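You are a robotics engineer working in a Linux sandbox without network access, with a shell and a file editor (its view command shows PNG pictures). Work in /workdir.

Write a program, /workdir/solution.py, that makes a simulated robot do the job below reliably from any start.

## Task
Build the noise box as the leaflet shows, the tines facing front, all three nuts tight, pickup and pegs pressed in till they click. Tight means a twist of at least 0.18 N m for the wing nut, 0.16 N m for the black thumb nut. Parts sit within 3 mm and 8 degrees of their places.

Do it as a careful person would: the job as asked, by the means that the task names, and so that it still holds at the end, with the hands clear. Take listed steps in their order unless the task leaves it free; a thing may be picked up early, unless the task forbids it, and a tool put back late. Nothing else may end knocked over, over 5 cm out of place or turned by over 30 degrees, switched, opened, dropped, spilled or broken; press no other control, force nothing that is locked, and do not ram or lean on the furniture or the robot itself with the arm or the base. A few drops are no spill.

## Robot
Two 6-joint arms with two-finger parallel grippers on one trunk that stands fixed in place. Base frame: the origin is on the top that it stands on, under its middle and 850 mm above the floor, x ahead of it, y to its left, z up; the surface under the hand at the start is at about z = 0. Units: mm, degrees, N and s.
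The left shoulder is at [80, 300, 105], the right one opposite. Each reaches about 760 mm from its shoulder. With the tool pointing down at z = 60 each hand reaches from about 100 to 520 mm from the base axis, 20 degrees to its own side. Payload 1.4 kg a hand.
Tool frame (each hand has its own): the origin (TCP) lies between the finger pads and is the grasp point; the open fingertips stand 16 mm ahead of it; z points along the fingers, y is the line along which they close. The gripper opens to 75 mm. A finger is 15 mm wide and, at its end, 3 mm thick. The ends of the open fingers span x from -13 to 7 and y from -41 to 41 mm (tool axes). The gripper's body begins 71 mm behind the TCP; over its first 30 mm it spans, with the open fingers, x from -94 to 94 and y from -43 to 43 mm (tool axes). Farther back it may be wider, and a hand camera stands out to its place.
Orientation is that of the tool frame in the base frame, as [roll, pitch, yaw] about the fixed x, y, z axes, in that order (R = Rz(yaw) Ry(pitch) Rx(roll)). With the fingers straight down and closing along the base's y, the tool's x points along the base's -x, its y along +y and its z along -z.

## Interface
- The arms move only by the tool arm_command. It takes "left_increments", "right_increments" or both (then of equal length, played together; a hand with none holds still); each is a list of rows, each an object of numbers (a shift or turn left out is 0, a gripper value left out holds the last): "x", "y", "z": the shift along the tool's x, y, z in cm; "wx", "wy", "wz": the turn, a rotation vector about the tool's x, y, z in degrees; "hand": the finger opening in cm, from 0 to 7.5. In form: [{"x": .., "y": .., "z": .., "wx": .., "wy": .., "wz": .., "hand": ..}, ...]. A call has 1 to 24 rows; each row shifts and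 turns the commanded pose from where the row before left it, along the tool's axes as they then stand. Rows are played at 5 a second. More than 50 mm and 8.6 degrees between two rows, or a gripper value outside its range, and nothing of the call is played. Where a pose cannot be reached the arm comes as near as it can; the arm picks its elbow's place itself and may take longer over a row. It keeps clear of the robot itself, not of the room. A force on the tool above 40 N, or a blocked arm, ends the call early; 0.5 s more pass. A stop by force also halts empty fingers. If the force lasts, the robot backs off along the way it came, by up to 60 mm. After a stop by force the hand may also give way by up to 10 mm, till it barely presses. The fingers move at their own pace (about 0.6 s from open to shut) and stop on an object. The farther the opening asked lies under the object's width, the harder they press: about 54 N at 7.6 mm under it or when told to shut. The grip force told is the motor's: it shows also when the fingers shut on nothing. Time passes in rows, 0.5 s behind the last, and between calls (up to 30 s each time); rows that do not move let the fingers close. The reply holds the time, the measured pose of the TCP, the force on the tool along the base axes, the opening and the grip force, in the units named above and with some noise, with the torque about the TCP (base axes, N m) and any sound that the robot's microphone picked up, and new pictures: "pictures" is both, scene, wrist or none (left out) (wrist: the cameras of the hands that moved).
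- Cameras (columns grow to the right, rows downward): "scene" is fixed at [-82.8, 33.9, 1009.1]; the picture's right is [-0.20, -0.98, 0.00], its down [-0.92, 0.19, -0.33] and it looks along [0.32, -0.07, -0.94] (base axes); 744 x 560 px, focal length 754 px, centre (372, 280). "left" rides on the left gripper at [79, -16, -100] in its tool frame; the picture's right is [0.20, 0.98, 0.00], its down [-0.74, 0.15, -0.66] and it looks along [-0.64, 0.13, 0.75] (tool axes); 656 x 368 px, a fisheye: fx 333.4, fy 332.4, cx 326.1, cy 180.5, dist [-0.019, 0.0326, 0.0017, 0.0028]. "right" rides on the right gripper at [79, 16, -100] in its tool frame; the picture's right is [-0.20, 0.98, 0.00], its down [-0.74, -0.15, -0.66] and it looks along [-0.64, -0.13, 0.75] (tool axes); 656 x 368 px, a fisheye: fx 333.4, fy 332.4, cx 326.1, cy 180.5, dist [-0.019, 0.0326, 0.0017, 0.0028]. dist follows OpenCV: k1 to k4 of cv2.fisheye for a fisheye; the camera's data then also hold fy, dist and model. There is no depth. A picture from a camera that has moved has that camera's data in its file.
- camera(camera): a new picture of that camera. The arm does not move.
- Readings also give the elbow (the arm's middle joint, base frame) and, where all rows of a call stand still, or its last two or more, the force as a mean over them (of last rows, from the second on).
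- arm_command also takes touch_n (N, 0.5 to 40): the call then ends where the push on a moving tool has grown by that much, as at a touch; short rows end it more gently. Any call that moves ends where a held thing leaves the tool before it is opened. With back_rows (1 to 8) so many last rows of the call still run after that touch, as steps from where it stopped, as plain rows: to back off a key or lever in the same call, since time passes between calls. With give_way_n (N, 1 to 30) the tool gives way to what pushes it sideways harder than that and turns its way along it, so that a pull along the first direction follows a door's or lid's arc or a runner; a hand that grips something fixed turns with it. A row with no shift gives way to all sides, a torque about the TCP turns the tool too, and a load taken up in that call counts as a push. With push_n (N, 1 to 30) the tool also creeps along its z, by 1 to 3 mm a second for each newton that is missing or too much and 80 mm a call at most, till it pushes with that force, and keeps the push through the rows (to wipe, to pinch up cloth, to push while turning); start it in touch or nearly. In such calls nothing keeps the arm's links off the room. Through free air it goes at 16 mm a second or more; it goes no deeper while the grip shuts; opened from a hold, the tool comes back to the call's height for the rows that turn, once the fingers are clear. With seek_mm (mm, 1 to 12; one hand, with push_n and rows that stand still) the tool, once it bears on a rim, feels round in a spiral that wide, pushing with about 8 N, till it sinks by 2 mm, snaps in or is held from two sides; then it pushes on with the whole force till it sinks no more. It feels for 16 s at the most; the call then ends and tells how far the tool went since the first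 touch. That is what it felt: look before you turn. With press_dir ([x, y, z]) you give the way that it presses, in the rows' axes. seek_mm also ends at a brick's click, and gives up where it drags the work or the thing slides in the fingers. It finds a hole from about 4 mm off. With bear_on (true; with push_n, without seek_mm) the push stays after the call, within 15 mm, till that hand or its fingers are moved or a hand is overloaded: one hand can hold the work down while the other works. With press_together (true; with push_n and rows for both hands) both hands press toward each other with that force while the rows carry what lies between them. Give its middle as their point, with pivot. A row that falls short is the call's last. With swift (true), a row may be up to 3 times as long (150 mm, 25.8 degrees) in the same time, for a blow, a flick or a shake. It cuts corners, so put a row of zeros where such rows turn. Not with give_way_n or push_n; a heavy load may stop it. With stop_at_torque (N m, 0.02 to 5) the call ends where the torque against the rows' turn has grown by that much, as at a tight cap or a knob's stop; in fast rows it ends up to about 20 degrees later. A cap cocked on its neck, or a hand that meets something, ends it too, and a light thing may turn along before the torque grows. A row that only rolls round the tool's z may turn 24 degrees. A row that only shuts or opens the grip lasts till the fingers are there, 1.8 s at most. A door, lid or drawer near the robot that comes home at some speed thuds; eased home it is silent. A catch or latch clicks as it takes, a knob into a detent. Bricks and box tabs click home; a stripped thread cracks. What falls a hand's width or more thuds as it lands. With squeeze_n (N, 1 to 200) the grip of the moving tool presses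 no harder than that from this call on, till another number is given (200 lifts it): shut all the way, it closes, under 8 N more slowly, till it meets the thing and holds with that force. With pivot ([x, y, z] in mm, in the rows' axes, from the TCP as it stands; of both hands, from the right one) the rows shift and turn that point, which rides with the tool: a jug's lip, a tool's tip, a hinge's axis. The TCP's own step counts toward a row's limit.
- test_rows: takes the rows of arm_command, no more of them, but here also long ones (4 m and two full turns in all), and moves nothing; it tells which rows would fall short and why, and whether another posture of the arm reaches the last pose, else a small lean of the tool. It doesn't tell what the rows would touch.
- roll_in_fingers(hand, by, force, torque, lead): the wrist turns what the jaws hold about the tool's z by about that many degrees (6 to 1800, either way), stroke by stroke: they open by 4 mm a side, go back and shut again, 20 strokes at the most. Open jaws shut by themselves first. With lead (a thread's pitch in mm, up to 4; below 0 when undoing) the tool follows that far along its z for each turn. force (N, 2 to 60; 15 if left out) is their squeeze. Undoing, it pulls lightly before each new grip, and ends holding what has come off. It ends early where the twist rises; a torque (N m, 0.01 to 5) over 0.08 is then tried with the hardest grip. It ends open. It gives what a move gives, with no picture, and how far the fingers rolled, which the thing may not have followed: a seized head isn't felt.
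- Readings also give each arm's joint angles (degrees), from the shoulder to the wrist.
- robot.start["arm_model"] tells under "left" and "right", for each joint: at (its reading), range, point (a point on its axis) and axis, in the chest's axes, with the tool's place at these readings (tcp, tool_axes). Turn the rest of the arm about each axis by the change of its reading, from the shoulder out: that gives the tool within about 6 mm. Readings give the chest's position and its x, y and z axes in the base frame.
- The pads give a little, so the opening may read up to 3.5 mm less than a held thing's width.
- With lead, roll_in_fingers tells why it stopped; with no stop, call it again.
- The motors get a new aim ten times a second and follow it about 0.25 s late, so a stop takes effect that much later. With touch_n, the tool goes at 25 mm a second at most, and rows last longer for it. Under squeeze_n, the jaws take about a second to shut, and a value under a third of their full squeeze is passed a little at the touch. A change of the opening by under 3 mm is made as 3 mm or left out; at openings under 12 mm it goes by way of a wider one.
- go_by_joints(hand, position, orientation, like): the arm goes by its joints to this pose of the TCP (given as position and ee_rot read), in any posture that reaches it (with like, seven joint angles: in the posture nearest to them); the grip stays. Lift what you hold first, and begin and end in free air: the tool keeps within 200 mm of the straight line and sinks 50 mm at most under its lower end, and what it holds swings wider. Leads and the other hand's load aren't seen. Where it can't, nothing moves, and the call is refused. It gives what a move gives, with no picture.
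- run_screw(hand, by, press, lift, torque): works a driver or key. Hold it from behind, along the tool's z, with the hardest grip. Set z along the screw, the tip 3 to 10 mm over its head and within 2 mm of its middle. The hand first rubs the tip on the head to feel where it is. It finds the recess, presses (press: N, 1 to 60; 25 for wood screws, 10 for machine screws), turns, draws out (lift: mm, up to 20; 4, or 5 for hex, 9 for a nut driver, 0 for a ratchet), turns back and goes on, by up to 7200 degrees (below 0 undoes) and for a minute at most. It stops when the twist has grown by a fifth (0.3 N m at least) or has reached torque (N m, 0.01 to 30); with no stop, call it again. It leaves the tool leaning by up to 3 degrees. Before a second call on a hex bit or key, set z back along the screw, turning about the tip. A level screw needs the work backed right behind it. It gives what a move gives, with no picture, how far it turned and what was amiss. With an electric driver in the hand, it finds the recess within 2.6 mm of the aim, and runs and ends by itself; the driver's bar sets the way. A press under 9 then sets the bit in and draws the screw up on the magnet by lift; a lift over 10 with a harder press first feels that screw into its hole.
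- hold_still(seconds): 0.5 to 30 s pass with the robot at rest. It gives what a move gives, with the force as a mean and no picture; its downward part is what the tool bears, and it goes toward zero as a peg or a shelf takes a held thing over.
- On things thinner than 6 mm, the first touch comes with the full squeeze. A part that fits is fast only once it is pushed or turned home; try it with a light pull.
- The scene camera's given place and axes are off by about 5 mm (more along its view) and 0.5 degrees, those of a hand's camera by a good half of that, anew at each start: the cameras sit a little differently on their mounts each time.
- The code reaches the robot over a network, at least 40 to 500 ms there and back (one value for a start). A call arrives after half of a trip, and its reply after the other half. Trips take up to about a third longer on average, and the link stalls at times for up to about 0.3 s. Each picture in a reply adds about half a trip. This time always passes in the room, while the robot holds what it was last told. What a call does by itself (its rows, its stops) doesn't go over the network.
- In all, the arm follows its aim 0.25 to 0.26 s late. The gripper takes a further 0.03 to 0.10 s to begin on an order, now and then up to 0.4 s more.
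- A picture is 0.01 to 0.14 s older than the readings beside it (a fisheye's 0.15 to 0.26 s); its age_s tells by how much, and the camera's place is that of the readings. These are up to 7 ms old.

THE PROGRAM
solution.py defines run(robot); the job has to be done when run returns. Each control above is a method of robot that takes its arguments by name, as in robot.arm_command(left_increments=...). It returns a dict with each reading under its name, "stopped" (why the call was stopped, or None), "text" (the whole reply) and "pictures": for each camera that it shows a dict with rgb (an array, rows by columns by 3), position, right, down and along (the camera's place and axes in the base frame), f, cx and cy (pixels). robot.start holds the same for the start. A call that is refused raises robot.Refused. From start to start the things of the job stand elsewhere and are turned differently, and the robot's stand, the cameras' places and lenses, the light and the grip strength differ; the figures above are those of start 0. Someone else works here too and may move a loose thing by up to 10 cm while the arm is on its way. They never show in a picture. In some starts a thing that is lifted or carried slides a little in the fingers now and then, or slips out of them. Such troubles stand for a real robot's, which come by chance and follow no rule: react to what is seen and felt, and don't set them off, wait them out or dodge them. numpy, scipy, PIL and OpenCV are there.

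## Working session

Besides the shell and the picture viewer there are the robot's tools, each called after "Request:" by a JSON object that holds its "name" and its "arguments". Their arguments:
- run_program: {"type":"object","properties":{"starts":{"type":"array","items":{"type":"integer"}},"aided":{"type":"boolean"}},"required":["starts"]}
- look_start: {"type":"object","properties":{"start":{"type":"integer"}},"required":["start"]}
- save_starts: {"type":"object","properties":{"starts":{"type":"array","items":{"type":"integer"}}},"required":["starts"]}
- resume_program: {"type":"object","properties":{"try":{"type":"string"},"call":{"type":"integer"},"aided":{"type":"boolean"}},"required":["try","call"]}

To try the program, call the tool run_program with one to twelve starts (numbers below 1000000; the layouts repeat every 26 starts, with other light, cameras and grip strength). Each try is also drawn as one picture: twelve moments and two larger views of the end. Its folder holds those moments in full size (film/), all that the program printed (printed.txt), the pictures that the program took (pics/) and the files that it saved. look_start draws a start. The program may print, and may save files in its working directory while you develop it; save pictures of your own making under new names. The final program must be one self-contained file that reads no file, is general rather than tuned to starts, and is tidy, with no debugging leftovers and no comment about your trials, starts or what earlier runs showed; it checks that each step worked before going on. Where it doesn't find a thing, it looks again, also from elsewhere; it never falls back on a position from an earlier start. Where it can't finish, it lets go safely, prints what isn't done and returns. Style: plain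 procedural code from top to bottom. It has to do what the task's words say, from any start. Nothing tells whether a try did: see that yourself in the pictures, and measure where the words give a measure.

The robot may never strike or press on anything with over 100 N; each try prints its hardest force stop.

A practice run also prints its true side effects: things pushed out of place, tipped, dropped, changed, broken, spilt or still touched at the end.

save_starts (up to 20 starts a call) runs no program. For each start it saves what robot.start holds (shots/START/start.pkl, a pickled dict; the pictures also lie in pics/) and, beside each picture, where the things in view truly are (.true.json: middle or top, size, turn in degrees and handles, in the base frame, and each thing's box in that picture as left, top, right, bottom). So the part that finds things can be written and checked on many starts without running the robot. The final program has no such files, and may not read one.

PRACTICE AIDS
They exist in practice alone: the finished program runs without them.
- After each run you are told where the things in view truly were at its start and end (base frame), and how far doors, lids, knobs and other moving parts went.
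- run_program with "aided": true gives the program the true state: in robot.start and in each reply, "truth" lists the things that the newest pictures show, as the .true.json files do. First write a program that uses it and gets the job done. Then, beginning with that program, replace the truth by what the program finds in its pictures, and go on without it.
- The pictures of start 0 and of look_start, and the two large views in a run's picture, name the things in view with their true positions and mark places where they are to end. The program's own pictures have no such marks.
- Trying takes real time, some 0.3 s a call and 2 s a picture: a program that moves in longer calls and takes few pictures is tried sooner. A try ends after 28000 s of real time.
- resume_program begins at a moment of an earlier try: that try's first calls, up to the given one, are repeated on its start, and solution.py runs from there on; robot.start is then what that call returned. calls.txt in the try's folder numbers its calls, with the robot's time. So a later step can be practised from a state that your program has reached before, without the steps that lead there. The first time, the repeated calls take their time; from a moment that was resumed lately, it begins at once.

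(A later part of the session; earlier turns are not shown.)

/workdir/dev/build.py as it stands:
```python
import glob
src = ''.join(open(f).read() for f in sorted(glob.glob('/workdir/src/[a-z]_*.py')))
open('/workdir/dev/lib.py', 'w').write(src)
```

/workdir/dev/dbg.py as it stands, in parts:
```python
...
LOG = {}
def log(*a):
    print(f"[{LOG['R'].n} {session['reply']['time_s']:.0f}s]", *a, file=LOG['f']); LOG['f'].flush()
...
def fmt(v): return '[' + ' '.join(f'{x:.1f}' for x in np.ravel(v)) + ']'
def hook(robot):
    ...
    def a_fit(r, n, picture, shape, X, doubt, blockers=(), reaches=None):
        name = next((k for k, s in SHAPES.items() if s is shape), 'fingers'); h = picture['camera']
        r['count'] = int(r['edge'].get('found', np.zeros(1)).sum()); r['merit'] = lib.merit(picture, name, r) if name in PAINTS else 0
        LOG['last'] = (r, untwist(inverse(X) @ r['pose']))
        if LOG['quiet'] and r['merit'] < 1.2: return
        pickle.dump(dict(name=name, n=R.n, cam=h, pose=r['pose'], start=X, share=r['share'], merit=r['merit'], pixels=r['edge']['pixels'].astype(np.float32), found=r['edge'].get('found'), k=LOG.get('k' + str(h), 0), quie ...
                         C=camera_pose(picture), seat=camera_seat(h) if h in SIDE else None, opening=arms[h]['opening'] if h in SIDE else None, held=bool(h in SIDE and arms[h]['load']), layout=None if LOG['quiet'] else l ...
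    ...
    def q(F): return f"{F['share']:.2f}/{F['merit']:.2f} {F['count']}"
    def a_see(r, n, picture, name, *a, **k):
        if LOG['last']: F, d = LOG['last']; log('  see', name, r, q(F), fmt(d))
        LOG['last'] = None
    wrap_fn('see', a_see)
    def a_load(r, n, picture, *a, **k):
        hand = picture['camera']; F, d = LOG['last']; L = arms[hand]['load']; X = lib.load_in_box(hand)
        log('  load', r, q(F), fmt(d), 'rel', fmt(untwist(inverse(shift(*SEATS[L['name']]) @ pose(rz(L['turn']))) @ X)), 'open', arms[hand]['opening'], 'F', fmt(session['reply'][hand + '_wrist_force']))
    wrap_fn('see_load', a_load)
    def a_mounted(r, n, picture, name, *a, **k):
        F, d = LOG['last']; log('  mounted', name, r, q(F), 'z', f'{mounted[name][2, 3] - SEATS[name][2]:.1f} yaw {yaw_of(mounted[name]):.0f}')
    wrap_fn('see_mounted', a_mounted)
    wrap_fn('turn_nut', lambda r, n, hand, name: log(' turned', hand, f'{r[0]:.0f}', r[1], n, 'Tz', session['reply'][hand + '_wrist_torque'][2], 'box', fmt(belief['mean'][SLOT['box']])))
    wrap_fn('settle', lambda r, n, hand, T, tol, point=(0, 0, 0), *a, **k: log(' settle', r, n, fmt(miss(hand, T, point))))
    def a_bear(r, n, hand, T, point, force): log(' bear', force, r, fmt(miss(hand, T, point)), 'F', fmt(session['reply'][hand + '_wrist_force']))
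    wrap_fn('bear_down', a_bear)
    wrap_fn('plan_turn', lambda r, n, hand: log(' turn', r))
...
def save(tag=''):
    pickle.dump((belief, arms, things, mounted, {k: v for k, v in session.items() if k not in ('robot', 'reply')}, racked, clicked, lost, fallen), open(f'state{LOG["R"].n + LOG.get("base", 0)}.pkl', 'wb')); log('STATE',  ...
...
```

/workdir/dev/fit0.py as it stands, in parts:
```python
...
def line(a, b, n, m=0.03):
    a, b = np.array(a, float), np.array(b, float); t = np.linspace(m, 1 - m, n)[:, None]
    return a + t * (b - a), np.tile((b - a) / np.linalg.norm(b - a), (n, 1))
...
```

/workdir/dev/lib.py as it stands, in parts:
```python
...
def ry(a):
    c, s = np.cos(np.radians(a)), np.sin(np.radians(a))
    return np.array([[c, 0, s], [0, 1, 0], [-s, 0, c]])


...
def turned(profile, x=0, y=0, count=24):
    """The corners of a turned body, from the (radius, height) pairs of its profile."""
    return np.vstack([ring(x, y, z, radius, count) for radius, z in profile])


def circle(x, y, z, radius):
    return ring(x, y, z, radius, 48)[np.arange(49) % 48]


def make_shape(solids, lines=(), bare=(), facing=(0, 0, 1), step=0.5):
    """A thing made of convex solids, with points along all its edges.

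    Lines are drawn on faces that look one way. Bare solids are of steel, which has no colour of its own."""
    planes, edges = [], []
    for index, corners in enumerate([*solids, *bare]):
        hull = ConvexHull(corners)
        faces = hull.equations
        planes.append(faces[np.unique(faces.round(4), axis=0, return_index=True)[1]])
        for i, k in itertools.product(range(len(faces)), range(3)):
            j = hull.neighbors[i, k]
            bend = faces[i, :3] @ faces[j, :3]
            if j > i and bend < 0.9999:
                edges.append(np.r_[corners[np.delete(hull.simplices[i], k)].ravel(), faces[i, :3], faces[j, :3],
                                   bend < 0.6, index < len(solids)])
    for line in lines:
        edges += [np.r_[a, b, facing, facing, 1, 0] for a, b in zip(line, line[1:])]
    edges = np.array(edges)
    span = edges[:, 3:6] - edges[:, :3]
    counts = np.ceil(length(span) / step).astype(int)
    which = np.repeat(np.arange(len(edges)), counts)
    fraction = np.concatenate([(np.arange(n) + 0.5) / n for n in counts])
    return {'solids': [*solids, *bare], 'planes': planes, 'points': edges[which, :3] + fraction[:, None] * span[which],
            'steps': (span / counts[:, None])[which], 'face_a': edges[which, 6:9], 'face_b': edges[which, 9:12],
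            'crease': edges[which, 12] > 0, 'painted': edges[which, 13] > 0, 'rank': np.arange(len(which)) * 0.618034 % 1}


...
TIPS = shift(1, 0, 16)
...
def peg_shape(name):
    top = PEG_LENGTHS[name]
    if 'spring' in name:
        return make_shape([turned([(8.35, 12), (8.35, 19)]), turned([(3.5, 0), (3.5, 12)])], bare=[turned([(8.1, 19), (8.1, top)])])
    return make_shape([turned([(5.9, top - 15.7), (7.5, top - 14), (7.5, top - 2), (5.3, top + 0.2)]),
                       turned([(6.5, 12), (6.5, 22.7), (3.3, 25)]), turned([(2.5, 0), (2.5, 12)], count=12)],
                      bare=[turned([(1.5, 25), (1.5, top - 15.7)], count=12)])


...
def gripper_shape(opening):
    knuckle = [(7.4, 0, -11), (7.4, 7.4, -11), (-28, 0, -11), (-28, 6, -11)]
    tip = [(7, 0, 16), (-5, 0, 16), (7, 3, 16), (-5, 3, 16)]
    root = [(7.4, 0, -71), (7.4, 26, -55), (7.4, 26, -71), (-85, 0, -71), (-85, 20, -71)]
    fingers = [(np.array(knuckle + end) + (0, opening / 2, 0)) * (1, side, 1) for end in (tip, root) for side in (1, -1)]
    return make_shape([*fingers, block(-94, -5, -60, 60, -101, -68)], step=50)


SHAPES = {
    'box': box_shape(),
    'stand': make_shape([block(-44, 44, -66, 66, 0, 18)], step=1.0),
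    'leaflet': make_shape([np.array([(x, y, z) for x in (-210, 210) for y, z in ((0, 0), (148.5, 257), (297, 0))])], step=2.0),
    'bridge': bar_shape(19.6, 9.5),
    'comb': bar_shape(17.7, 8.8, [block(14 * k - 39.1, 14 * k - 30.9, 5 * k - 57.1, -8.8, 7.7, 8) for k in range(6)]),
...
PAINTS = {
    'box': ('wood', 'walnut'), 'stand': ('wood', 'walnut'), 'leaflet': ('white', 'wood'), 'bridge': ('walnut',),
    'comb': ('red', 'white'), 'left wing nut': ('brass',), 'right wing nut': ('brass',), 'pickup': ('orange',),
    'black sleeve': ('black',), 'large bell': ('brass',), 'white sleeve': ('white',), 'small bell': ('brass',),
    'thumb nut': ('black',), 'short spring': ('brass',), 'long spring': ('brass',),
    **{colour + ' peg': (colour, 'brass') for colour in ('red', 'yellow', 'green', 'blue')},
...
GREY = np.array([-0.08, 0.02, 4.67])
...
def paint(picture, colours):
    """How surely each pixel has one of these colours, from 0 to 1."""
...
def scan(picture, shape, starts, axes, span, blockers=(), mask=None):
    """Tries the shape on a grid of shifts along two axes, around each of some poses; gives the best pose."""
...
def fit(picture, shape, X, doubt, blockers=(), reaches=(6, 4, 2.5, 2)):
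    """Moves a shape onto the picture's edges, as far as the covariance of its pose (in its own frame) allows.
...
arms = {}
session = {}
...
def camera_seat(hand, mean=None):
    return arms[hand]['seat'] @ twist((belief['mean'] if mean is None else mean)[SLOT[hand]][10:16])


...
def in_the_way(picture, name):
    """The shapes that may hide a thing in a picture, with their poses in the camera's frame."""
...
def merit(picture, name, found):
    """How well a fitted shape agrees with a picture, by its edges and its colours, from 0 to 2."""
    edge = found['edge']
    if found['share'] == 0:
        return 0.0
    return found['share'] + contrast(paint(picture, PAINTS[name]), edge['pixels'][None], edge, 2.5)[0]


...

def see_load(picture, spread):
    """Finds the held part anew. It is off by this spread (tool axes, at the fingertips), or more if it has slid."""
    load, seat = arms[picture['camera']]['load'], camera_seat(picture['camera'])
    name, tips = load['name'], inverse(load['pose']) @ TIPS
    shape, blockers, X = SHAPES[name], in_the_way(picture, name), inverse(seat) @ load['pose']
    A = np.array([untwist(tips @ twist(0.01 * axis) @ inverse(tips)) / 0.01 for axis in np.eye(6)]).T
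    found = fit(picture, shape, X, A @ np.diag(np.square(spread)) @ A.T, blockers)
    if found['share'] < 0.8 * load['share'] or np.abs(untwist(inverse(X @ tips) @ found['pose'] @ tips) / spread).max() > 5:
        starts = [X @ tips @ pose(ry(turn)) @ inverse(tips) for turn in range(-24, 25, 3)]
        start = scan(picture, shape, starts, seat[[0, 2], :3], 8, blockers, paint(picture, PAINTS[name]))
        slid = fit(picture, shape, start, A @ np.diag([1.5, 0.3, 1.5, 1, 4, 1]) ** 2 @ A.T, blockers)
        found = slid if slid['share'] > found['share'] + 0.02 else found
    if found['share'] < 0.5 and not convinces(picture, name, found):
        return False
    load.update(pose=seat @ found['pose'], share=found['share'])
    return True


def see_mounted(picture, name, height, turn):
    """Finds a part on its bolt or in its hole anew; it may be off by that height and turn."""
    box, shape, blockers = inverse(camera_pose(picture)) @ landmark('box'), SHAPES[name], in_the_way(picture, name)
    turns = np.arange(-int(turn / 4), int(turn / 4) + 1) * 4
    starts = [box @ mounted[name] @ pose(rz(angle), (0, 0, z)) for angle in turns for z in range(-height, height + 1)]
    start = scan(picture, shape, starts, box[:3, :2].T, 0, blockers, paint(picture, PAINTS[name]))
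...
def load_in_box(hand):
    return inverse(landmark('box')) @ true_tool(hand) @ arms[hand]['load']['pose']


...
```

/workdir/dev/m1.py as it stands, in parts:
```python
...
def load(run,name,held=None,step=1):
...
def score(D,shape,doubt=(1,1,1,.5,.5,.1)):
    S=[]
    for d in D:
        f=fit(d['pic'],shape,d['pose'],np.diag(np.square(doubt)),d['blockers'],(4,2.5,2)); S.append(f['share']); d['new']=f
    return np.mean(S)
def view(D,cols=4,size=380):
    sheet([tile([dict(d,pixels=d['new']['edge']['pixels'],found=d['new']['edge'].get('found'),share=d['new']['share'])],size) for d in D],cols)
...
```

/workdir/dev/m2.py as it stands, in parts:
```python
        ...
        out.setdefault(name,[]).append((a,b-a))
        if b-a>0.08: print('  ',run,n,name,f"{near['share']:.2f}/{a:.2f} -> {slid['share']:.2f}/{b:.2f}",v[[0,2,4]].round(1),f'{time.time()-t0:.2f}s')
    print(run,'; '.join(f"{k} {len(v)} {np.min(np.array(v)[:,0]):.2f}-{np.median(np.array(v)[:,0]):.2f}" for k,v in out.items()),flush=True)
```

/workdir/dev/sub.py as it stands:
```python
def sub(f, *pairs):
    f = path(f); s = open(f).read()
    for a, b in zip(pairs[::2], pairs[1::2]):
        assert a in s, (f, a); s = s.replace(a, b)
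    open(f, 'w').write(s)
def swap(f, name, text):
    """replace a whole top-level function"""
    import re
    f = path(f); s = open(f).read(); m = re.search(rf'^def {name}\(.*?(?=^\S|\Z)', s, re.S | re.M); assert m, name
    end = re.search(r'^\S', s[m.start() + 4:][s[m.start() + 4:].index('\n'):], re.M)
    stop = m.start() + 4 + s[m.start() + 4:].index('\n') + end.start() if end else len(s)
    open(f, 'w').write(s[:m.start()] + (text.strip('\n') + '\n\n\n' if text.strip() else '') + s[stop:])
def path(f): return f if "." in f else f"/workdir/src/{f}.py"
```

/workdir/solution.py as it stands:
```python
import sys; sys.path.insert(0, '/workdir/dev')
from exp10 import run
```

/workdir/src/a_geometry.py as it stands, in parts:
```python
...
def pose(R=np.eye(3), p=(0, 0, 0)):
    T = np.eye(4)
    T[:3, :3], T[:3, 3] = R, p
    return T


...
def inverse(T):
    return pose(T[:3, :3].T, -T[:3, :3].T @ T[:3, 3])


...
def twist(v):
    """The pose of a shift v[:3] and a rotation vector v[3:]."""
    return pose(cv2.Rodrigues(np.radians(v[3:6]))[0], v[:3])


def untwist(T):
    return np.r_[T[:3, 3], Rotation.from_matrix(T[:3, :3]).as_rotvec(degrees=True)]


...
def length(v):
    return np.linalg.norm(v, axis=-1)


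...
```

View /workdir/v/a.png

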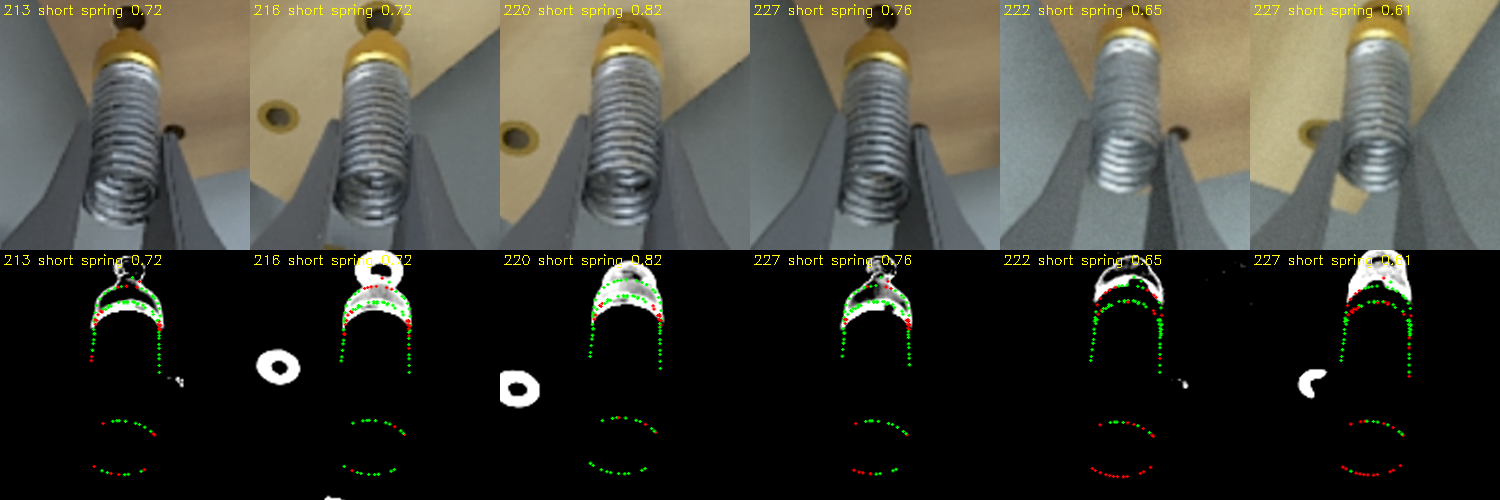

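```bash
cat > /tmp/e.py <<'EOF'
from sub import *
sub('b_shapes', "def make_shape(solids, lines=(), bare=(), facing=(0, 0, 1), step=0.5):", "def make_shape(solids, lines=(), bare=(), borders=(), facing=(0, 0, 1), step=0.5):",
"Lines are drawn on faces that look one way. Bare solids are of steel, which has no colour of its own.", "Lines are drawn on faces that look one way. Bare solids are of steel, which has no colour of its own,\n    and borders are lines above which the colour ends.",
"    edges = np.array(edges)\n", "    for line in borders:\n        edges += [np.r_[a, b, 0, 0, 1, 0, 0, -0.5, 1, 1] for a, b in zip(line, line[1:])]\n    edges = np.array(edges)\n")
sub('c_parts', "'short spring': ('brass',), 'long spring': ('brass',),", "'short spring': ('brass', 'orange'), 'long spring': ('brass', 'orange'),")
EOF
cd /workdir/dev && PYTHONPATH=. python3 /tmp/e.py && python3 build.py; cat > m3.py <<'EOF'
from m1 import *
D=[d for s in (4,6,11,20) for d in load(f'025_start{s}','short spring',False)][::2]+[d for s in (6,11,20) for d in load(f'025_start{s}','short spring',True,2)]
for d in D:
    t=d['pic']['tints'].reshape(-1,3); t=t[length(t[:,:2]-GREY[:2])<0.08]; d['pic']['table']=np.median(t,0)
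    d['blockers']=[(gripper_shape(d['opening']),inverse(d['seat']))]+[b for b in d['blockers'] if b[0] is SHAPES['stand'] or b[0] is SHAPES['box']]
def spring(top,zb,z0=12,zc=19,rc=8.35,r=8.1,dt=0):
    return make_shape([turned([(rc,z0),(rc,zc),(r+0.02,zb)]),turned([(3.5,0),(3.5,z0)])],bare=[turned([(r,zb-1),(r,top+dt)])],borders=[circle(0,0,zb,r+0.15)])
base=dict(zb=21.5,z0=12,zc=19,rc=8.35,r=8.1,dt=0)
for k,vals in dict(zb=(20,21,21.5,22,23),z0=(11,12,13),rc=(8.2,8.5,8.8),r=(7.8,8,8.2),dt=(-1,0,1,2)).items():
    out=[]
    for v in vals:
        s=score(D,spring(60,**dict(base,**{k:v}))); out.append((v,round(float(s),3),round(float(np.mean([merit(d['pic'],'short spring',d['new']) for d in D])),3)))
    print(k,out)
score(D,spring(60,**base)); view(D[::2][:12],6,250)
EOF
python3 m3.py
```

```text
zb [(20, 0.74, 1.119), (21, 0.747, 1.319), (21.5, 0.741, 1.341), (22, 0.756, 1.328), (23, 0.775, 1.328)]
z0 [(11, 0.756, 1.33), (12, 0.741, 1.341), (13, 0.726, 1.295)]
rc [(8.2, 0.729, 1.318), (8.5, 0.759, 1.328), (8.8, 0.756, 1.345)]
r [(7.8, 0.785, 1.381), (8, 0.767, 1.372), (8.2, 0.714, 1.277)]
dt [(-1, 0.746, 1.323), (0, 0.741, 1.341), (1, 0.714, 1.308), (2, 0.659, 1.24)]
```

View /workdir/v/a.png

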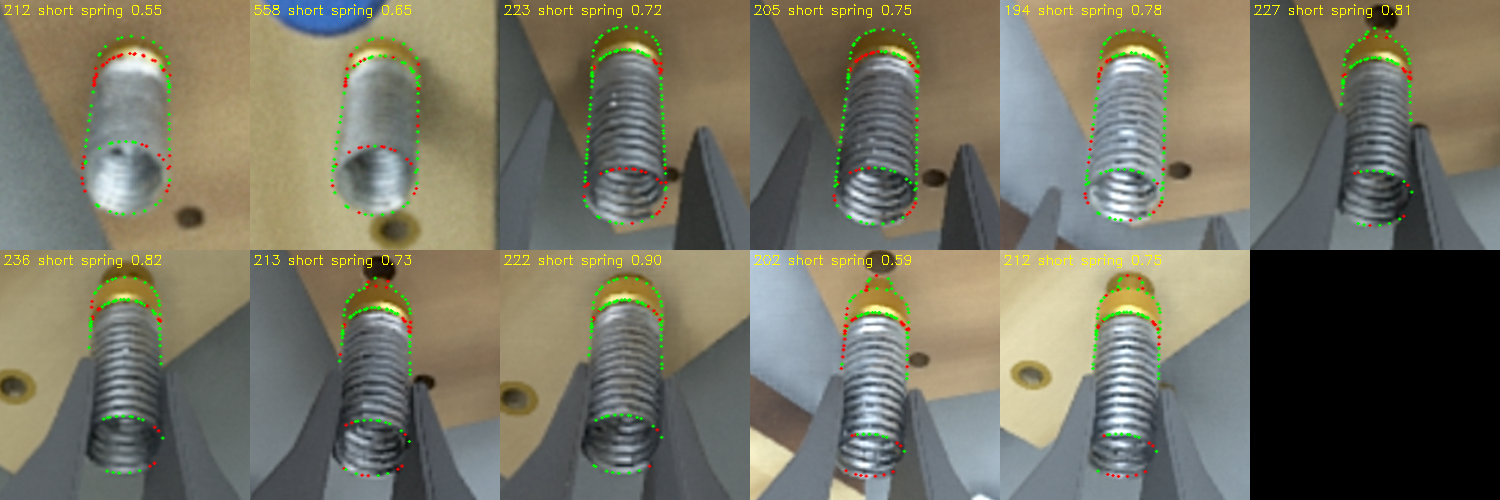

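```bash
cat > /tmp/e.py <<'EOF'
from sub import *
sub('c_parts', "        return make_shape([turned([(8.35, 12), (8.35, 19)]), turned([(3.5, 0), (3.5, 12)])], bare=[turned([(8.1, 19), (8.1, top)])])",
"        return make_shape([turned([(8.5, 12), (8.5, 19), (7.9, 22)]), turned([(3.5, 0), (3.5, 12)])],\n                          bare=[turned([(7.85, 21), (7.85, top)])], borders=[circle(0, 0, 22, 8)])")
sub('m2.py', "if b-a>0.08: print", "if b-a>0.2 and slid['share']>near['share']-0.05 and (run!='025_start4' or n<230): print")
EOF
cd /workdir/dev && PYTHONPATH=. python3 /tmp/e.py && python3 build.py; export OMP_NUM_THREADS=1; (python3 m2.py 025_start4 > /tmp/a.txt 2>&1 &) ; python3 m2.py 025_start6 025_start11 025_start20 022_start3 022_start13 020_start3 > /tmp/b.txt 2>&1; sleep 2; cat /tmp/a.txt /tmp/b.txt; grep -n "black sleeve" ../runs/024_start17/log.txt | head -8; sed -n '/before black sleeve/,/before large/p' ../runs/024_start17/log.txt | grep -v "see box" | cut -c1-170 | head -30
```

```text
   025_start4 222 short spring 0.56/0.30 -> 0.64/1.18 [ 0.3 11.9  2.3] 0.17s
   025_start4 225 short spring 0.59/0.34 -> 0.70/1.06 [ 2.1  9.1 -0.5] 0.16s
   025_start4 227 short spring 0.60/0.35 -> 0.76/1.11 [ 3.7  6.5 -1.5] 0.17s
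025_start4 pickup 7 1.48-1.80; red peg 5 1.23-1.42; yellow peg 7 1.57-1.63; green peg 7 1.60-1.79; blue peg 7 1.49-1.61; short spring 71 0.23-0.38; long spring 4 1.08-1.21
   025_start6 58 pickup 0.70/1.51 -> 0.83/1.83 [-0.4  0.6 -0.1] 0.16s
   025_start6 64 pickup 0.69/1.51 -> 0.81/1.81 [-0.4  0.5 -0.1] 0.17s
025_start6 pickup 17 1.51-1.69; red peg 6 1.42-1.53; yellow peg 6 1.44-1.46; green peg 6 1.42-1.58; blue peg 8 1.33-1.49; short spring 7 1.13-1.23; long spring 4 1.07-1.19
   025_start11 243 long spring 0.66/0.96 -> 0.72/1.26 [ 0.6 -5.3 -1.2] 0.20s
   025_start11 245 long spring 0.48/0.50 -> 0.73/1.19 [ 2.1 -6.8 -6. ] 0.20s
025_start11 pickup 8 1.53-1.74; red peg 6 1.40-1.58; yellow peg 8 1.38-1.51; green peg 6 1.48-1.54; blue peg 9 1.36-1.54; short spring 7 1.11-1.35; long spring 2 0.50-0.73
025_start20 pickup 7 1.26-1.75; red peg 6 1.22-1.31; yellow peg 7 1.43-1.47; green peg 6 1.41-1.55; blue peg 7 1.46-1.52; short spring 8 1.26-1.33; long spring 2 1.34-1.34
022_start3 black sleeve 6 0.97-1.51; large bell 6 1.60-1.65; white sleeve 6 0.86-0.93; small bell 7 1.11-1.37; thumb nut 5 0.85-0.94
022_start13 black sleeve 6 0.89-1.23
020_start3 bridge 7 1.06-1.29; comb 5 1.42-1.45; left wing nut 5 1.31-1.34
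11:[23 45s]   notice comb [416.3 61.1 0.0] new; right wing nut [410.5 -35.3 0.0] new; black sleeve [136.1 -236.3 0.0] new
25:[37 83s] STATE 37 before black sleeve
26:[37 83s] PLAN black sleeve ('right', 'tilt 32', -60)
28:[40 91s] TROUBLE there is no way to the black sleeve
30:[45 102s] PLAN black sleeve ('left', 'tilt 32', -210)
32:[49 113s] TROUBLE there is no way to the black sleeve
34:[56 126s] PLAN black sleeve ('right', 'tilt 32', -60)
37:[59 134s]   notice large bell [239.2 -284.4 -0.0] moved 6; black sleeve [156.6 -234.2 -0.0] moved 21
[37 83s] STATE 37 before black sleeve
[37 83s] PLAN black sleeve ('right', 'tilt 32', -60)
[40 91s]  travel right False [170.7 -243.0 93.4]
[40 91s] TROUBLE there is no way to the black sleeve
[45 102s]  travel right True [304.5 -292.9 367.1]
[45 102s] PLAN black sleeve ('left', 'tilt 32', -210)
[49 113s]  travel left False [153.8 -230.8 97.6]
[49 113s] TROUBLE there is no way to the black sleeve
[55 125s]  travel left True [280.6 308.8 336.2]
[56 126s] PLAN black sleeve ('right', 'tilt 32', -60)
[58 134s]  travel right True [144.4 -239.1 84.9]
[59 134s]   notice large bell [239.2 -284.4 -0.0] moved 6; black sleeve [156.6 -234.2 -0.0] moved 21
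[59 134s] PLAN black sleeve ('right', 'tilt 16', 285)
[61 142s]  travel right True [163.1 -234.2 87.0]
[62 142s]   notice 
[62 142s]   see black sleeve True 0.90/1.46 52 [-0.2 0.1 1.0 -0.0 -0.0 0.0]
[64 146s]   see black sleeve True 0.88/1.41 65 [-0.1 0.2 0.6 -0.1 -0.0 0.0]
[65 150s]  glide True [0.2 0.8 1.7 0.4 -0.4 0.3]
[66 150s]   see black sleeve True 0.85/1.36 69 [-0.2 0.3 0.6 -0.1 -0.0 0.0]
[67 152s]  settle True 1 [0.1 0.4 -0.6 0.2 -0.4 0.1]
[68 152s]   see black sleeve True 0.88/1.38 71 [-0.5 -0.2 0.5 -0.1 -0.0 -0.0]
[71 157s]  glide True [-2.1 -0.8 -0.8 -0.2 0.6 -0.0]
[72 157s]   load True 0.80/1.27 48 [0.2 -0.0 -0.0 -0.0 -0.1 -0.0] rel [15.6 129.2 -17.8 -1.0 -0.1 -179.5] open 13.4 F [-0.6 0.6 0.8]
[75 171s]  travel right True [169.9 -102.8 151.9]
[76 171s]   load False 0.56/1.28 23 [0.3 -0.0 -1.0 0.4 -0.9 -0.1] rel [2.5 1.1 76.0 0.4 -1.0 -0.2] open 13.4 F [0.9 -0.1 0.4]
[76 171s] TROUBLE the black sleeve is not seen in the fingers
[79 175s]  glide True [-0.1 -1.4 0.0 -0.4 0.1 0.0]
[80 175s]   load True 0.69/0.93 41 [-0.0 0.0 -0.1 -0.1 0.1 0.0] rel [2.6 -0.2 80.8 -0.1 -0.9 -0.2] open 13.4 F [-0.2 0.0 0.1]
[81 178s]  travel right True [169.0 -104.9 152.5]
[82 178s]   load True 0.71/0.95 42 [0.0 -0.0 -0.0 -0.0 0.1 0.0] rel [-0.5 1.1 78.4 0.2 0.3 -0.2] open 13.4 F [0.6 0.9 -0.1]
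```

```bash
cat > /tmp/e.py <<'EOF'
from sub import *
swap('i_seeing', 'see_load', '''
def see_load(picture, spread):
    """Finds the held part anew. It is off by this spread (tool axes, at the fingertips), or more if it has slid."""
    load, seat = arms[picture['camera']]['load'], camera_seat(picture['camera'])
    name, tips = load['name'], inverse(load['pose']) @ TIPS
    shape, blockers, X = SHAPES[name], in_the_way(picture, name), inverse(seat) @ load['pose']
    A = np.array([untwist(tips @ twist(0.01 * axis) @ inverse(tips)) / 0.01 for axis in np.eye(6)]).T
    found = fit(picture, shape, X, A @ np.diag(np.square(spread)) @ A.T, blockers)
    starts = [X @ tips @ pose(ry(turn)) @ inverse(tips) for turn in range(-24, 25, 3)]
    start = scan(picture, shape, starts, seat[[0, 2], :3], 12, blockers, paint(picture, PAINTS[name]))
    slid = fit(picture, shape, start, A @ np.diag([1.5, 0.3, 1.5, 1, 4, 1]) ** 2 @ A.T, blockers)
    strained = np.abs(untwist(inverse(X @ tips) @ found['pose'] @ tips) / spread).max() > 5
    if strained or found['share'] < 0.8 * load['share']:
        has_slid = slid['share'] > found['share'] + 0.02
    else:
        has_slid = False
    if has_slid or slid['share'] > found['share'] - 0.03 and merit(picture, name, slid) > merit(picture, name, found) + 0.25:
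        found = slid
    if found['share'] < 0.45 or merit(picture, name, found) < 0.55:
        return False
    load.update(pose=seat @ found['pose'], share=found['share'])
    return True
''')
sub('i_seeing', '''    strained = np.abs(untwist(inverse(X @ tips) @ found['pose'] @ tips) / spread).max() > 5
    if strained or found['share'] < 0.8 * load['share']:
        has_slid = slid['share'] > found['share'] + 0.02
    else:
        has_slid = False
    if has_slid or slid['share'] > found['share'] - 0.03 and merit(picture, name, slid) > merit(picture, name, found) + 0.25:
''', '''    strain = np.abs(untwist(inverse(X @ tips) @ found['pose'] @ tips) / spread).max()
    doubtful, gain = strain > 5 or found['share'] < 0.8 * load['share'], slid['share'] - found['share']
    if doubtful and gain > 0.02 or gain > -0.03 and merit(picture, name, slid) > merit(picture, name, found) + 0.25:
''')
sub('dbg.py', '''        hand = picture['camera']; F, d = LOG['last']; L = arms[hand]['load']; X = lib.load_in_box(hand)
        log('  load', r, q(F), fmt(d), 'rel',''', '''        hand = picture['camera']; L = arms[hand]['load']; X = lib.load_in_box(hand); (F, d), (G, e) = LOG['both'][-2:]
        took = r and np.allclose(L['pose'], camera_seat(hand) @ G['pose'])
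        log('  load', r, q(F), fmt(d), f"SLID {q(G)} {fmt(untwist(inverse(F['start']) @ G['pose']))}" if took or not r else '', 'rel',''',
"        LOG['last'] = (r, untwist(inverse(X) @ r['pose']))\n", "        LOG['last'] = (r, untwist(inverse(X) @ r['pose'])); r['start'] = X; LOG['both'] = LOG.get('both', [])[-1:] + [LOG['last']]\n")
EOF
cd /workdir/dev && PYTHONPATH=. python3 /tmp/e.py && python3 build.py
cat > exp12.py <<'EOF'
from dbg import *
import builtins
def run(robot):
    R = hook(robot); lib.ATTEMPTS = 4
    a0 = lib.attempt
    def attempt_(name):
        if name != 'survey': save('before ' + name)
        return a0(name)
    lib.attempt = attempt_
    try: lib.run(R)
    except Exception: traceback.print_exc(file=sys.stdout)
    print('calls', R.n, 'time', session['reply']['time_s'])
EOF
echo "import sys; sys.path.insert(0,'/workdir/dev'); from exp12 import run" > ../solution.py
export OMP_NUM_THREADS=1; (python3 p1.py 0 0 1 2 3 4 5 6 7 8 9 10 11 12 > /tmp/a.txt 2>&1 &) ; python3 p1.py 0 13 14 15 16 17 18 19 20 21 22 23 24 25 > /tmp/b.txt 2>&1; sleep 15; cat /tmp/a.txt /tmp/b.txt
```

```text
0 bridge:r t24 10/13; red peg:l t24 8/37; 36
1  35
2 long spring:l t24 40/18; 34
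3  34
4 red peg:l t-16 14/23; 35
5 red peg:l t24 8/36; long spring:l t24 30/18; 38
6  35
7  36
8 red peg:l t24 8/23; long spring:l t24 27/18; 37
9 comb:l t8 2/17; right wing nut:r t0 5/24; red peg:l t24 7/40; long spring:l t24 36/21; 43
10 red peg:l t-16 14/22; 37
11 large bell:r t-24 4/40; red peg:l t24 8/39; 38
12 red peg:l t-8 5/30; 36
13 red peg:l t24 7/40; 35
14 red peg:l t16 7/40; 34
15 red peg:l t24 8/40; short spring:r t24 23/20; long spring:r t24 40/20; 38
16 comb:l t-8 4/15; red peg:l t24 8/37; long spring:l t24 28/21; 33
17 red peg:l t24 8/40; 37
18  38
19  33
20 bridge:r t24 21/13; long spring:r t24 33/21; 40
21 red peg:l t24 8/40; long spring:l t24 40/17; 38
22 red peg:l t16 7/40; 38
23 red peg:l t-16 14/22; 38
24 right wing nut:r t0 4/24; red peg:l t16 7/40; 39
25 red peg:l t-16 15/23; long spring:l t24 40/18; 38
```

Request:
{"name": "run_program", "arguments": {"starts": [6,11,17,25,9,16], "aided": true}}

```text
start 6: the program ran to its end; ended at 2512 s after 1098 calls; force stops 0; side effects: none; picture: runs/026_start6/film.png
truly, at the start (base frame, mm): noise box body middle [272.0, 15.0, 55.0], turned -90.0 degrees; walnut bridge middle [431.0, -280.0, 5.0], turned -90.0 degrees; tine comb middle [449.0, 58.0, 5.0], turned -89.0 degrees; long black sleeve middle [264.0, -177.0, 15.0], turned -119.0 degrees; large bell middle [166.0, -298.0, 12.0], turned -84.0 degrees; short white sleeve middle [196.0, -204.0, 11.0], turned -65.0 degrees; small bell middle [338.0, -284.0, 10.0], turned -104.0 degrees; wing nut middle [402.0, -33.0, 9.0], turned -7.0 degrees; wing nut middle [463.0, -25.0, 9.0], turned 36.0 degrees; orange pickup middle [383.0, -163.0, 11.0], turned -70.0 degrees; black thumb nut middle [272.0, -279.0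, 5.0], turned -130.0 degrees; short spring peg middle [363.0, 203.0, 36.0], turned -75.0 degrees; long spring peg middle [392.0, 258.0, 51.0], turned -75.0 degrees; red tone peg middle [309.0, 234.0, 35.0], turned -75.0 degrees; yellow tone peg middle [406.0, 214.0, 43.0], turned -75.0 degrees; green tone peg middle [321.0, 191.0, 51.0], turned -75.0 degrees
truly, at the end (base frame, mm): noise box body middle [272.0, 15.0, 55.0], turned -90.0 degrees; walnut bridge middle [260.0, 83.0, 48.0], turned -90.0 degrees; tine comb middle [236.0, 84.0, 57.0], turned -90.0 degrees; large bell middle [243.0, -71.0, 64.0], turned 93.0 degrees; small bell middle [243.0, -71.0, 91.0], turned -63.0 degrees; wing nut middle [260.0, 113.0, 70.0], turned -63.0 degrees; wing nut middle [260.0, 53.0, 70.0], turned 130.0 degrees; orange pickup middle [241.0, 1.0, 44.0], turned 2.0 degrees; black thumb nut middle [243.0, -71.0, 106.0], turned -6.0 degrees; short spring peg middle [325.0, -38.0, 61.0], turned -124.0 degrees; long spring peg middle [326.0, -87.0, 75.0], turned -101.0 degrees; red tone peg middle [326.0, 123.0, 60.0], turned -123.0 degrees; yellow tone peg middle [326.0, 89.0, 68.0], turned -108.0 degrees; green tone peg middle [326.0, 55.0, 76.0], turned -123.0 degrees; blue tone peg middle [326.0, 21.0, 84.0], turned -92.0 degrees; wooden peg rack middle [357.0, 224.0, 9.0], turned -75.0 degrees
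bridge: the bridge is not down on its seat
  !! call 160 arm_command stopped in row 15 (left hand): the torque grew by the amount asked; the commanded pose is now the measured one []
  !! call 270 arm_command stopped in row 14 (left hand): the torque grew by the amount asked; the commanded pose is now the measured one []
  !! call 415 arm_command stopped in row 15 (right hand): the torque grew by the amount asked; the commanded pose is now the measured one []
  !! call 428 arm_command stopped in row 3 (right hand): the torque grew by the amount asked; the commanded pose is now the measured one []
  !! call 617 arm_command stopped in row 22 (right hand): the torque grew by the amount asked; the commanded pose is now the measured one []
  !! call 736 arm_command stopped in row 16 (right hand): the torque grew by the amount asked; the commanded pose is now the measured one []
long spring: the long spring is no longer in its place
long spring: the long spring does not go on
long spring: the box is not seen
The noise box is built.
calls 1098 time 2512.0

start 11: the program ran to its end; ended at 1667 s after 746 calls; force stops 0; side effects: none; picture: runs/026_start11/film.png
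truly, at the start (base frame, mm): noise box body middle [196.0, -32.0, 55.0], turned -114.0 degrees; walnut bridge middle [397.0, -288.0, 5.0], turned -89.0 degrees; tine comb middle [412.0, 116.0, 5.0], turned -106.0 degrees; long black sleeve middle [190.0, -226.0, 15.0], turned -94.0 degrees; large bell middle [159.0, -315.0, 12.0], turned -71.0 degrees; short white sleeve middle [365.0, -145.0, 11.0], turned -94.0 degrees; small bell middle [251.0, -272.0, 10.0], turned -89.0 degrees; wing nut middle [430.0, -27.0, 9.0], turned -23.0 degrees; wing nut middle [397.0, -87.0, 9.0], turned 8.0 degrees; orange pickup middle [394.0, -187.0, 11.0], turned -98.0 degrees; black thumb nut middle [338.0, -227.0, 5.0], turned -115.0 degrees; short spring peg middle [282.0, 193.0, 36.0], turned -75.0 degrees; long spring peg middle [313.0, 247.0, 50.0], turned -75.0 degrees; red tone peg middle [228.0, 224.0, 35.0], turned -75.0 degrees; yellow tone peg middle [324.0, 204.0, 43.0], turned -75.0 degrees; green tone peg middle [239.0, 181.0, 51.0], turned -75.0 degrees
truly, at the end (base frame, mm): noise box body middle [196.0, -31.0, 55.0], turned -114.0 degrees; walnut bridge middle [212.0, 35.0, 48.0], turned 66.0 degrees; tine comb middle [191.0, 45.0, 57.0], turned -114.0 degrees; large bell middle [135.0, -99.0, 64.0], turned 13.0 degrees; short white sleeve middle [136.0, -99.0, 87.0], turned -86.0 degrees; small bell middle [251.0, -186.0, 10.0], turned 97.0 degrees; wing nut middle [200.0, 8.0, 70.0], turned -47.0 degrees; wing nut middle [224.0, 63.0, 70.0], turned 133.0 degrees; orange pickup middle [163.0, -32.0, 44.0], turned -29.0 degrees; black thumb nut middle [338.0, -227.0, 5.0], turned -115.0 degrees; short spring peg middle [282.0, 193.0, 36.0], turned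 -75.0 degrees; long spring peg middle [313.0, 247.0, 50.0], turned -75.0 degrees; red tone peg middle [228.0, 224.0, 35.0], turned -75.0 degrees; yellow tone peg middle [324.0, 204.0, 43.0], turned -75.0 degrees; green tone peg middle [239.0, 181.0, 51.0], turned -75.0 degrees; blue tone peg middle [270.0, 235.0, 59.0], turned -75.0 degrees
  !! call 225 arm_command stopped in row 13 (right hand): the torque grew by the amount asked; the commanded pose is now the measured one []
  !! call 231 arm_command None ["right hand out of reach, approached as far as the arm can: row 1 (row 1: the arm can't take that pose from this posture; short by 0.0 mm and 3.0 degrees)"]
  !! call 242 arm_command stopped in row 3 (right hand): the torque grew by the amount asked; the commanded pose is now the measured one []
  !! call 381 arm_command stopped in row 6 (left hand): the torque grew by the amount asked; the commanded pose is now the measured one []
  !! call 531 arm_command stopped in row 6 (right hand): the held thing left the tool; the commanded pose is now the measured one []
small bell: the small bell did not get to its place
small bell: the small bell is not found
small bell: the small bell is not found
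small bell: the small bell is not found
Not done: small bell, thumb nut, red peg, yellow peg, green peg, blue peg, short spring, long spring
calls 746 time 1667.3

start 17: the program ran to its end; ended at 2144 s after 1033 calls; force stops 0; side effects: none; picture: runs/026_start17/film.png
truly, at the start (base frame, mm): noise box body middle [215.0, -33.0, 55.0], turned -108.0 degrees; walnut bridge middle [386.0, -333.0, 5.0], turned -76.0 degrees; tine comb middle [398.0, 61.0, 5.0], turned -97.0 degrees; long black sleeve middle [137.0, -235.0, 15.0], turned -115.0 degrees; large bell middle [217.0, -289.0, 12.0], turned -65.0 degrees; short white sleeve middle [224.0, -211.0, 11.0], turned -98.0 degrees; small bell middle [319.0, -341.0, 10.0], turned -93.0 degrees; wing nut middle [414.0, -38.0, 9.0], turned -46.0 degrees; wing nut middle [388.0, -122.0, 9.0], turned 14.0 degrees; orange pickup middle [387.0, -196.0, 11.0], turned -97.0 degrees; black thumb nut middle [296.0, -228.0, 5.0], turned -99.0 degrees; short spring peg middle [268.0, 231.0, 36.0], turned -54.0 degrees; long spring peg middle [277.0, 293.0, 50.0], turned -54.0 degrees; red tone peg middle [206.0, 240.0, 35.0], turned -54.0 degrees; yellow tone peg middle [303.0, 257.0, 43.0], turned -54.0 degrees; green tone peg middle [232.0, 205.0, 51.0], turned -54.0 degrees
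truly, at the end (base frame, mm): noise box body middle [215.0, -32.0, 55.0], turned -108.0 degrees; walnut bridge middle [225.0, 36.0, 48.0], turned 71.0 degrees; tine comb middle [203.0, 44.0, 57.0], turned -108.0 degrees; long black sleeve middle [162.0, -104.0, 58.0], turned 173.0 degrees; large bell middle [161.0, -105.0, 64.0], turned -4.0 degrees; short white sleeve middle [221.0, -211.0, 11.0], turned -104.0 degrees; small bell middle [319.0, -341.0, 10.0], turned -93.0 degrees; wing nut middle [216.0, 8.0, 70.0], turned -20.0 degrees; wing nut middle [235.0, 65.0, 70.0], turned -77.0 degrees; orange pickup middle [183.0, -36.0, 44.0], turned -52.0 degrees; black thumb nut middle [296.0, -228.0, 5.0], turned -99.0 degrees; short spring peg middle [268.0, 231.0, 36.0], turned -54.0 degrees; long spring peg middle [277.0, 293.0, 50.0], turned -54.0 degrees; red tone peg middle [206.0, 240.0, 35.0], turned -54.0 degrees; yellow tone peg middle [303.0, 257.0, 43.0], turned -54.0 degrees; green tone peg middle [232.0, 205.0, 51.0], turned -54.0 degrees
  !! call 281 arm_command stopped in row 15 (left hand): the torque grew by the amount asked; the commanded pose is now the measured one []
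  !! call 424 arm_command stopped in row 3 (left hand): the torque grew by the amount asked; the commanded pose is now the measured one []
black sleeve: the black sleeve does not go on
black sleeve: the black sleeve does not go on
white sleeve: the white sleeve does not go on
white sleeve: the white sleeve does not go on
white sleeve: the white sleeve does not go on
white sleeve: the white sleeve does not go on
Not done: white sleeve, small bell, thumb nut, red peg, yellow peg, green peg, blue peg, short spring, long spring
calls 1033 time 2144.1

start 25: the program ran to its end; ended at 2136 s after 991 calls; force stops 0; side effects: none; picture: runs/026_start25/film.png
truly, at the start (base frame, mm): noise box body middle [223.0, -40.0, 55.0], turned -86.0 degrees; walnut bridge middle [334.0, -294.0, 5.0], turned -126.0 degrees; tine comb middle [369.0, 64.0, 5.0], turned -76.0 degrees; long black sleeve middle [212.0, -208.0, 15.0], turned -61.0 degrees; large bell middle [150.0, -289.0, 12.0], turned -85.0 degrees; short white sleeve middle [136.0, -230.0, 11.0], turned -126.0 degrees; small bell middle [243.0, -265.0, 10.0], turned -97.0 degrees; wing nut middle [348.0, -40.0, 9.0], turned 5.0 degrees; wing nut middle [421.0, -131.0, 9.0], turned 22.0 degrees; orange pickup middle [399.0, -195.0, 11.0], turned -101.0 degrees; black thumb nut middle [352.0, -118.0, 5.0], turned -102.0 degrees; short spring peg middle [287.0, 176.0, 36.0], turned -90.0 degrees; long spring peg middle [331.0, 220.0, 50.0], turned -90.0 degrees; red tone peg middle [243.0, 221.0, 35.0], turned -90.0 degrees; yellow tone peg middle [331.0, 176.0, 43.0], turned -90.0 degrees; green tone peg middle [243.0, 177.0, 51.0], turned -90.0 degrees
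truly, at the end (base frame, mm): noise box body middle [222.0, -40.0, 55.0], turned -86.0 degrees; walnut bridge middle [206.0, 27.0, 48.0], turned -87.0 degrees; tine comb middle [182.0, 26.0, 57.0], turned -87.0 degrees; large bell middle [200.0, -128.0, 64.0], turned 113.0 degrees; small bell middle [199.0, -128.0, 91.0], turned -50.0 degrees; wing nut middle [204.0, 57.0, 70.0], turned -60.0 degrees; wing nut middle [208.0, -3.0, 70.0], turned 118.0 degrees; orange pickup middle [193.0, -56.0, 44.0], turned -48.0 degrees; black thumb nut middle [200.0, -128.0, 106.0], turned -1.0 degrees; short spring peg middle [280.0, -89.0, 61.0], turned -39.0 degrees; long spring peg middle [282.0, -136.0, 75.0], turned -116.0 degrees; red tone peg middle [270.0, 71.0, 60.0], turned 20.0 degrees; yellow tone peg middle [272.0, 37.0, 68.0], turned -117.0 degrees; green tone peg middle [274.0, 3.0, 76.0], turned -132.0 degrees; blue tone peg middle [276.0, -31.0, 84.0], turned -101.0 degrees; wooden peg rack middle [287.0, 198.0, 9.0], turned -90.0 degrees
  !! call 223 arm_command stopped in row 10 (left hand): the torque grew by the amount asked; the commanded pose is now the measured one []
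  !! call 362 arm_command stopped in row 16 (right hand): the torque grew by the amount asked; the commanded pose is now the measured one []
  !! call 373 arm_command stopped in row 3 (right hand): the torque grew by the amount asked; the commanded pose is now the measured one []
  !! call 576 arm_command stopped in row 3 (right hand): the torque grew by the amount asked; the commanded pose is now the measured one []
  !! call 698 arm_command stopped in row 19 (right hand): the torque grew by the amount asked; the commanded pose is now the measured one []
long spring: the box is not seen
The noise box is built.
calls 991 time 2136.2

start 9: the program ran to its end; ended at 2414 s after 1001 calls; force stops 0; side effects: none; picture: runs/026_start9/film.png
truly, at the start (base frame, mm): noise box body middle [221.0, -40.0, 55.0], turned -105.0 degrees; walnut bridge middle [461.0, -271.0, 5.0], turned -75.0 degrees; tine comb middle [394.0, 68.0, 5.0], turned -87.0 degrees; long black sleeve middle [69.0, -119.0, 15.0], turned -108.0 degrees; large bell middle [189.0, -305.0, 12.0], turned -112.0 degrees; short white sleeve middle [239.0, -213.0, 11.0], turned -110.0 degrees; small bell middle [327.0, -279.0, 10.0], turned -111.0 degrees; wing nut middle [411.0, -52.0, 9.0], turned -20.0 degrees; wing nut middle [390.0, -90.0, 9.0], turned 10.0 degrees; orange pickup middle [384.0, -136.0, 11.0], turned -82.0 degrees; black thumb nut middle [370.0, -219.0, 5.0], turned -112.0 degrees; short spring peg middle [210.0, 181.0, 36.0], turned -97.0 degrees; long spring peg middle [259.0, 219.0, 50.0], turned -97.0 degrees; red tone peg middle [172.0, 230.0, 35.0], turned -97.0 degrees; yellow tone peg middle [254.0, 176.0, 43.0], turned -97.0 degrees; green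 tone peg middle [166.0, 187.0, 51.0], turned -97.0 degrees
truly, at the end (base frame, mm): noise box body middle [220.0, -40.0, 55.0], turned -105.0 degrees; walnut bridge middle [226.0, 29.0, 48.0], turned 75.0 degrees; tine comb middle [204.0, 35.0, 57.0], turned -105.0 degrees; large bell middle [171.0, -116.0, 64.0], turned -24.0 degrees; small bell middle [171.0, -116.0, 91.0], turned -83.0 degrees; wing nut middle [218.0, 0.0, 70.0], turned 114.0 degrees; wing nut middle [234.0, 58.0, 70.0], turned 140.0 degrees; orange pickup middle [187.0, -46.0, 44.0], turned -54.0 degrees; black thumb nut middle [171.0, -116.0, 106.0], turned -25.0 degrees; short spring peg middle [259.0, -104.0, 61.0], turned -105.0 degrees; long spring peg middle [245.0, -150.0, 75.0], turned -104.0 degrees; red tone peg middle [300.0, 50.0, 60.0], turned -150.0 degrees; yellow tone peg middle [291.0, 18.0, 68.0], turned -120.0 degrees; green tone peg middle [283.0, -15.0, 76.0], turned -125.0 degrees; blue tone peg middle [273.0, -48.0, 84.0], turned -139.0 degrees; used carbon filter middle [477.0, 460.0, 104.0]
  !! call 235 arm_command stopped in row 11 (right hand): the torque grew by the amount asked; the commanded pose is now the measured one []
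  !! call 250 arm_command stopped in row 3 (right hand): the torque grew by the amount asked; the commanded pose is now the measured one []
  !! call 393 arm_command stopped in row 18 (right hand): the torque grew by the amount asked; the commanded pose is now the measured one []
  !! call 401 arm_command stopped in row 3 (right hand): the torque grew by the amount asked; the commanded pose is now the measured one []
  !! call 596 arm_command stopped in row 20 (right hand): the torque grew by the amount asked; the commanded pose is now the measured one []
  !! call 710 arm_command stopped in row 4 (right hand): the torque grew by the amount asked; the commanded pose is now the measured one []
blue peg: the blue peg does not go on
The noise box is built.
calls 1001 time 2414.0

start 16: the program ran to its end; ended at 2669 s after 1333 calls; force stops 0; side effects: none; picture: runs/026_start16/film.png
truly, at the start (base frame, mm): noise box body middle [295.0, 11.0, 55.0], turned -84.0 degrees; walnut bridge middle [437.0, -296.0, 5.0], turned -83.0 degrees; tine comb middle [442.0, 88.0, 5.0], turned -95.0 degrees; long black sleeve middle [163.0, -139.0, 15.0], turned -102.0 degrees; large bell middle [160.0, -222.0, 12.0], turned -58.0 degrees; short white sleeve middle [287.0, -250.0, 11.0], turned -72.0 degrees; small bell middle [312.0, -299.0, 10.0], turned -89.0 degrees; wing nut middle [423.0, -48.0, 9.0], turned -8.0 degrees; wing nut middle [356.0, -160.0, 9.0], turned -10.0 degrees; orange pickup middle [422.0, -140.0, 11.0], turned -84.0 degrees; black thumb nut middle [374.0, -266.0, 5.0], turned -71.0 degrees; short spring peg middle [265.0, 222.0, 36.0], turned -57.0 degrees; long spring peg middle [278.0, 282.0, 50.0], turned -57.0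 degrees; red tone peg middle [204.0, 235.0, 35.0], turned -57.0 degrees; yellow tone peg middle [302.0, 245.0, 43.0], turned -57.0 degrees; green tone peg middle [228.0, 198.0, 51.0], turned -57.0 degrees
truly, at the end (base frame, mm): noise box body middle [293.0, 12.0, 55.0], turned -84.0 degrees; walnut bridge middle [274.0, 78.0, 48.0], turned 95.0 degrees; tine comb middle [251.0, 75.0, 57.0], turned -84.0 degrees; large bell middle [275.0, -77.0, 64.0], turned 8.0 degrees; small bell middle [274.0, -77.0, 91.0], turned -39.0 degrees; wing nut middle [277.0, 48.0, 70.0], turned 120.0 degrees; wing nut middle [271.0, 108.0, 70.0], turned 32.0 degrees; orange pickup middle [265.0, -5.0, 44.0], turned -18.0 degrees; black thumb nut middle [275.0, -77.0, 106.0], turned 57.0 degrees; short spring peg middle [353.0, -34.0, 61.0], turned -53.0 degrees; long spring peg middle [356.0, -81.0, 75.0], turned -69.0 degrees; red tone peg middle [336.0, 125.0, 60.0], turned -114.0 degrees; yellow tone peg middle [339.0, 91.0, 68.0], turned -114.0 degrees; green tone peg middle [343.0, 57.0, 76.0], turned -83.0 degrees; blue tone peg middle [347.0, 24.0, 84.0], turned -69.0 degrees; wooden peg rack middle [253.0, 240.0, 9.0], turned -57.0 degrees
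  !! call 255 arm_command stopped in row 19 (left hand): the torque grew by the amount asked; the commanded pose is now the measured one []
  !! call 283 arm_command stopped in row 3 (left hand): the torque grew by the amount asked; the commanded pose is now the measured one []
  !! call 319 arm_command stopped in row 23 (right hand): the torque grew by the amount asked; the commanded pose is now the measured one []
  !! call 436 arm_command stopped in row 16 (right hand): the torque grew by the amount asked; the commanded pose is now the measured one []
  !! call 447 arm_command stopped in row 3 (right hand): the torque grew by the amount asked; the commanded pose is now the measured one []
white sleeve: the white sleeve does not go on
  !! call 717 arm_command stopped in row 3 (right hand): the torque grew by the amount asked; the commanded pose is now the measured one []
  !! call 841 arm_command stopped in row 19 (right hand): the torque grew by the amount asked; the commanded pose is now the measured one []
The noise box is built.
calls 1333 time 2669.2
```

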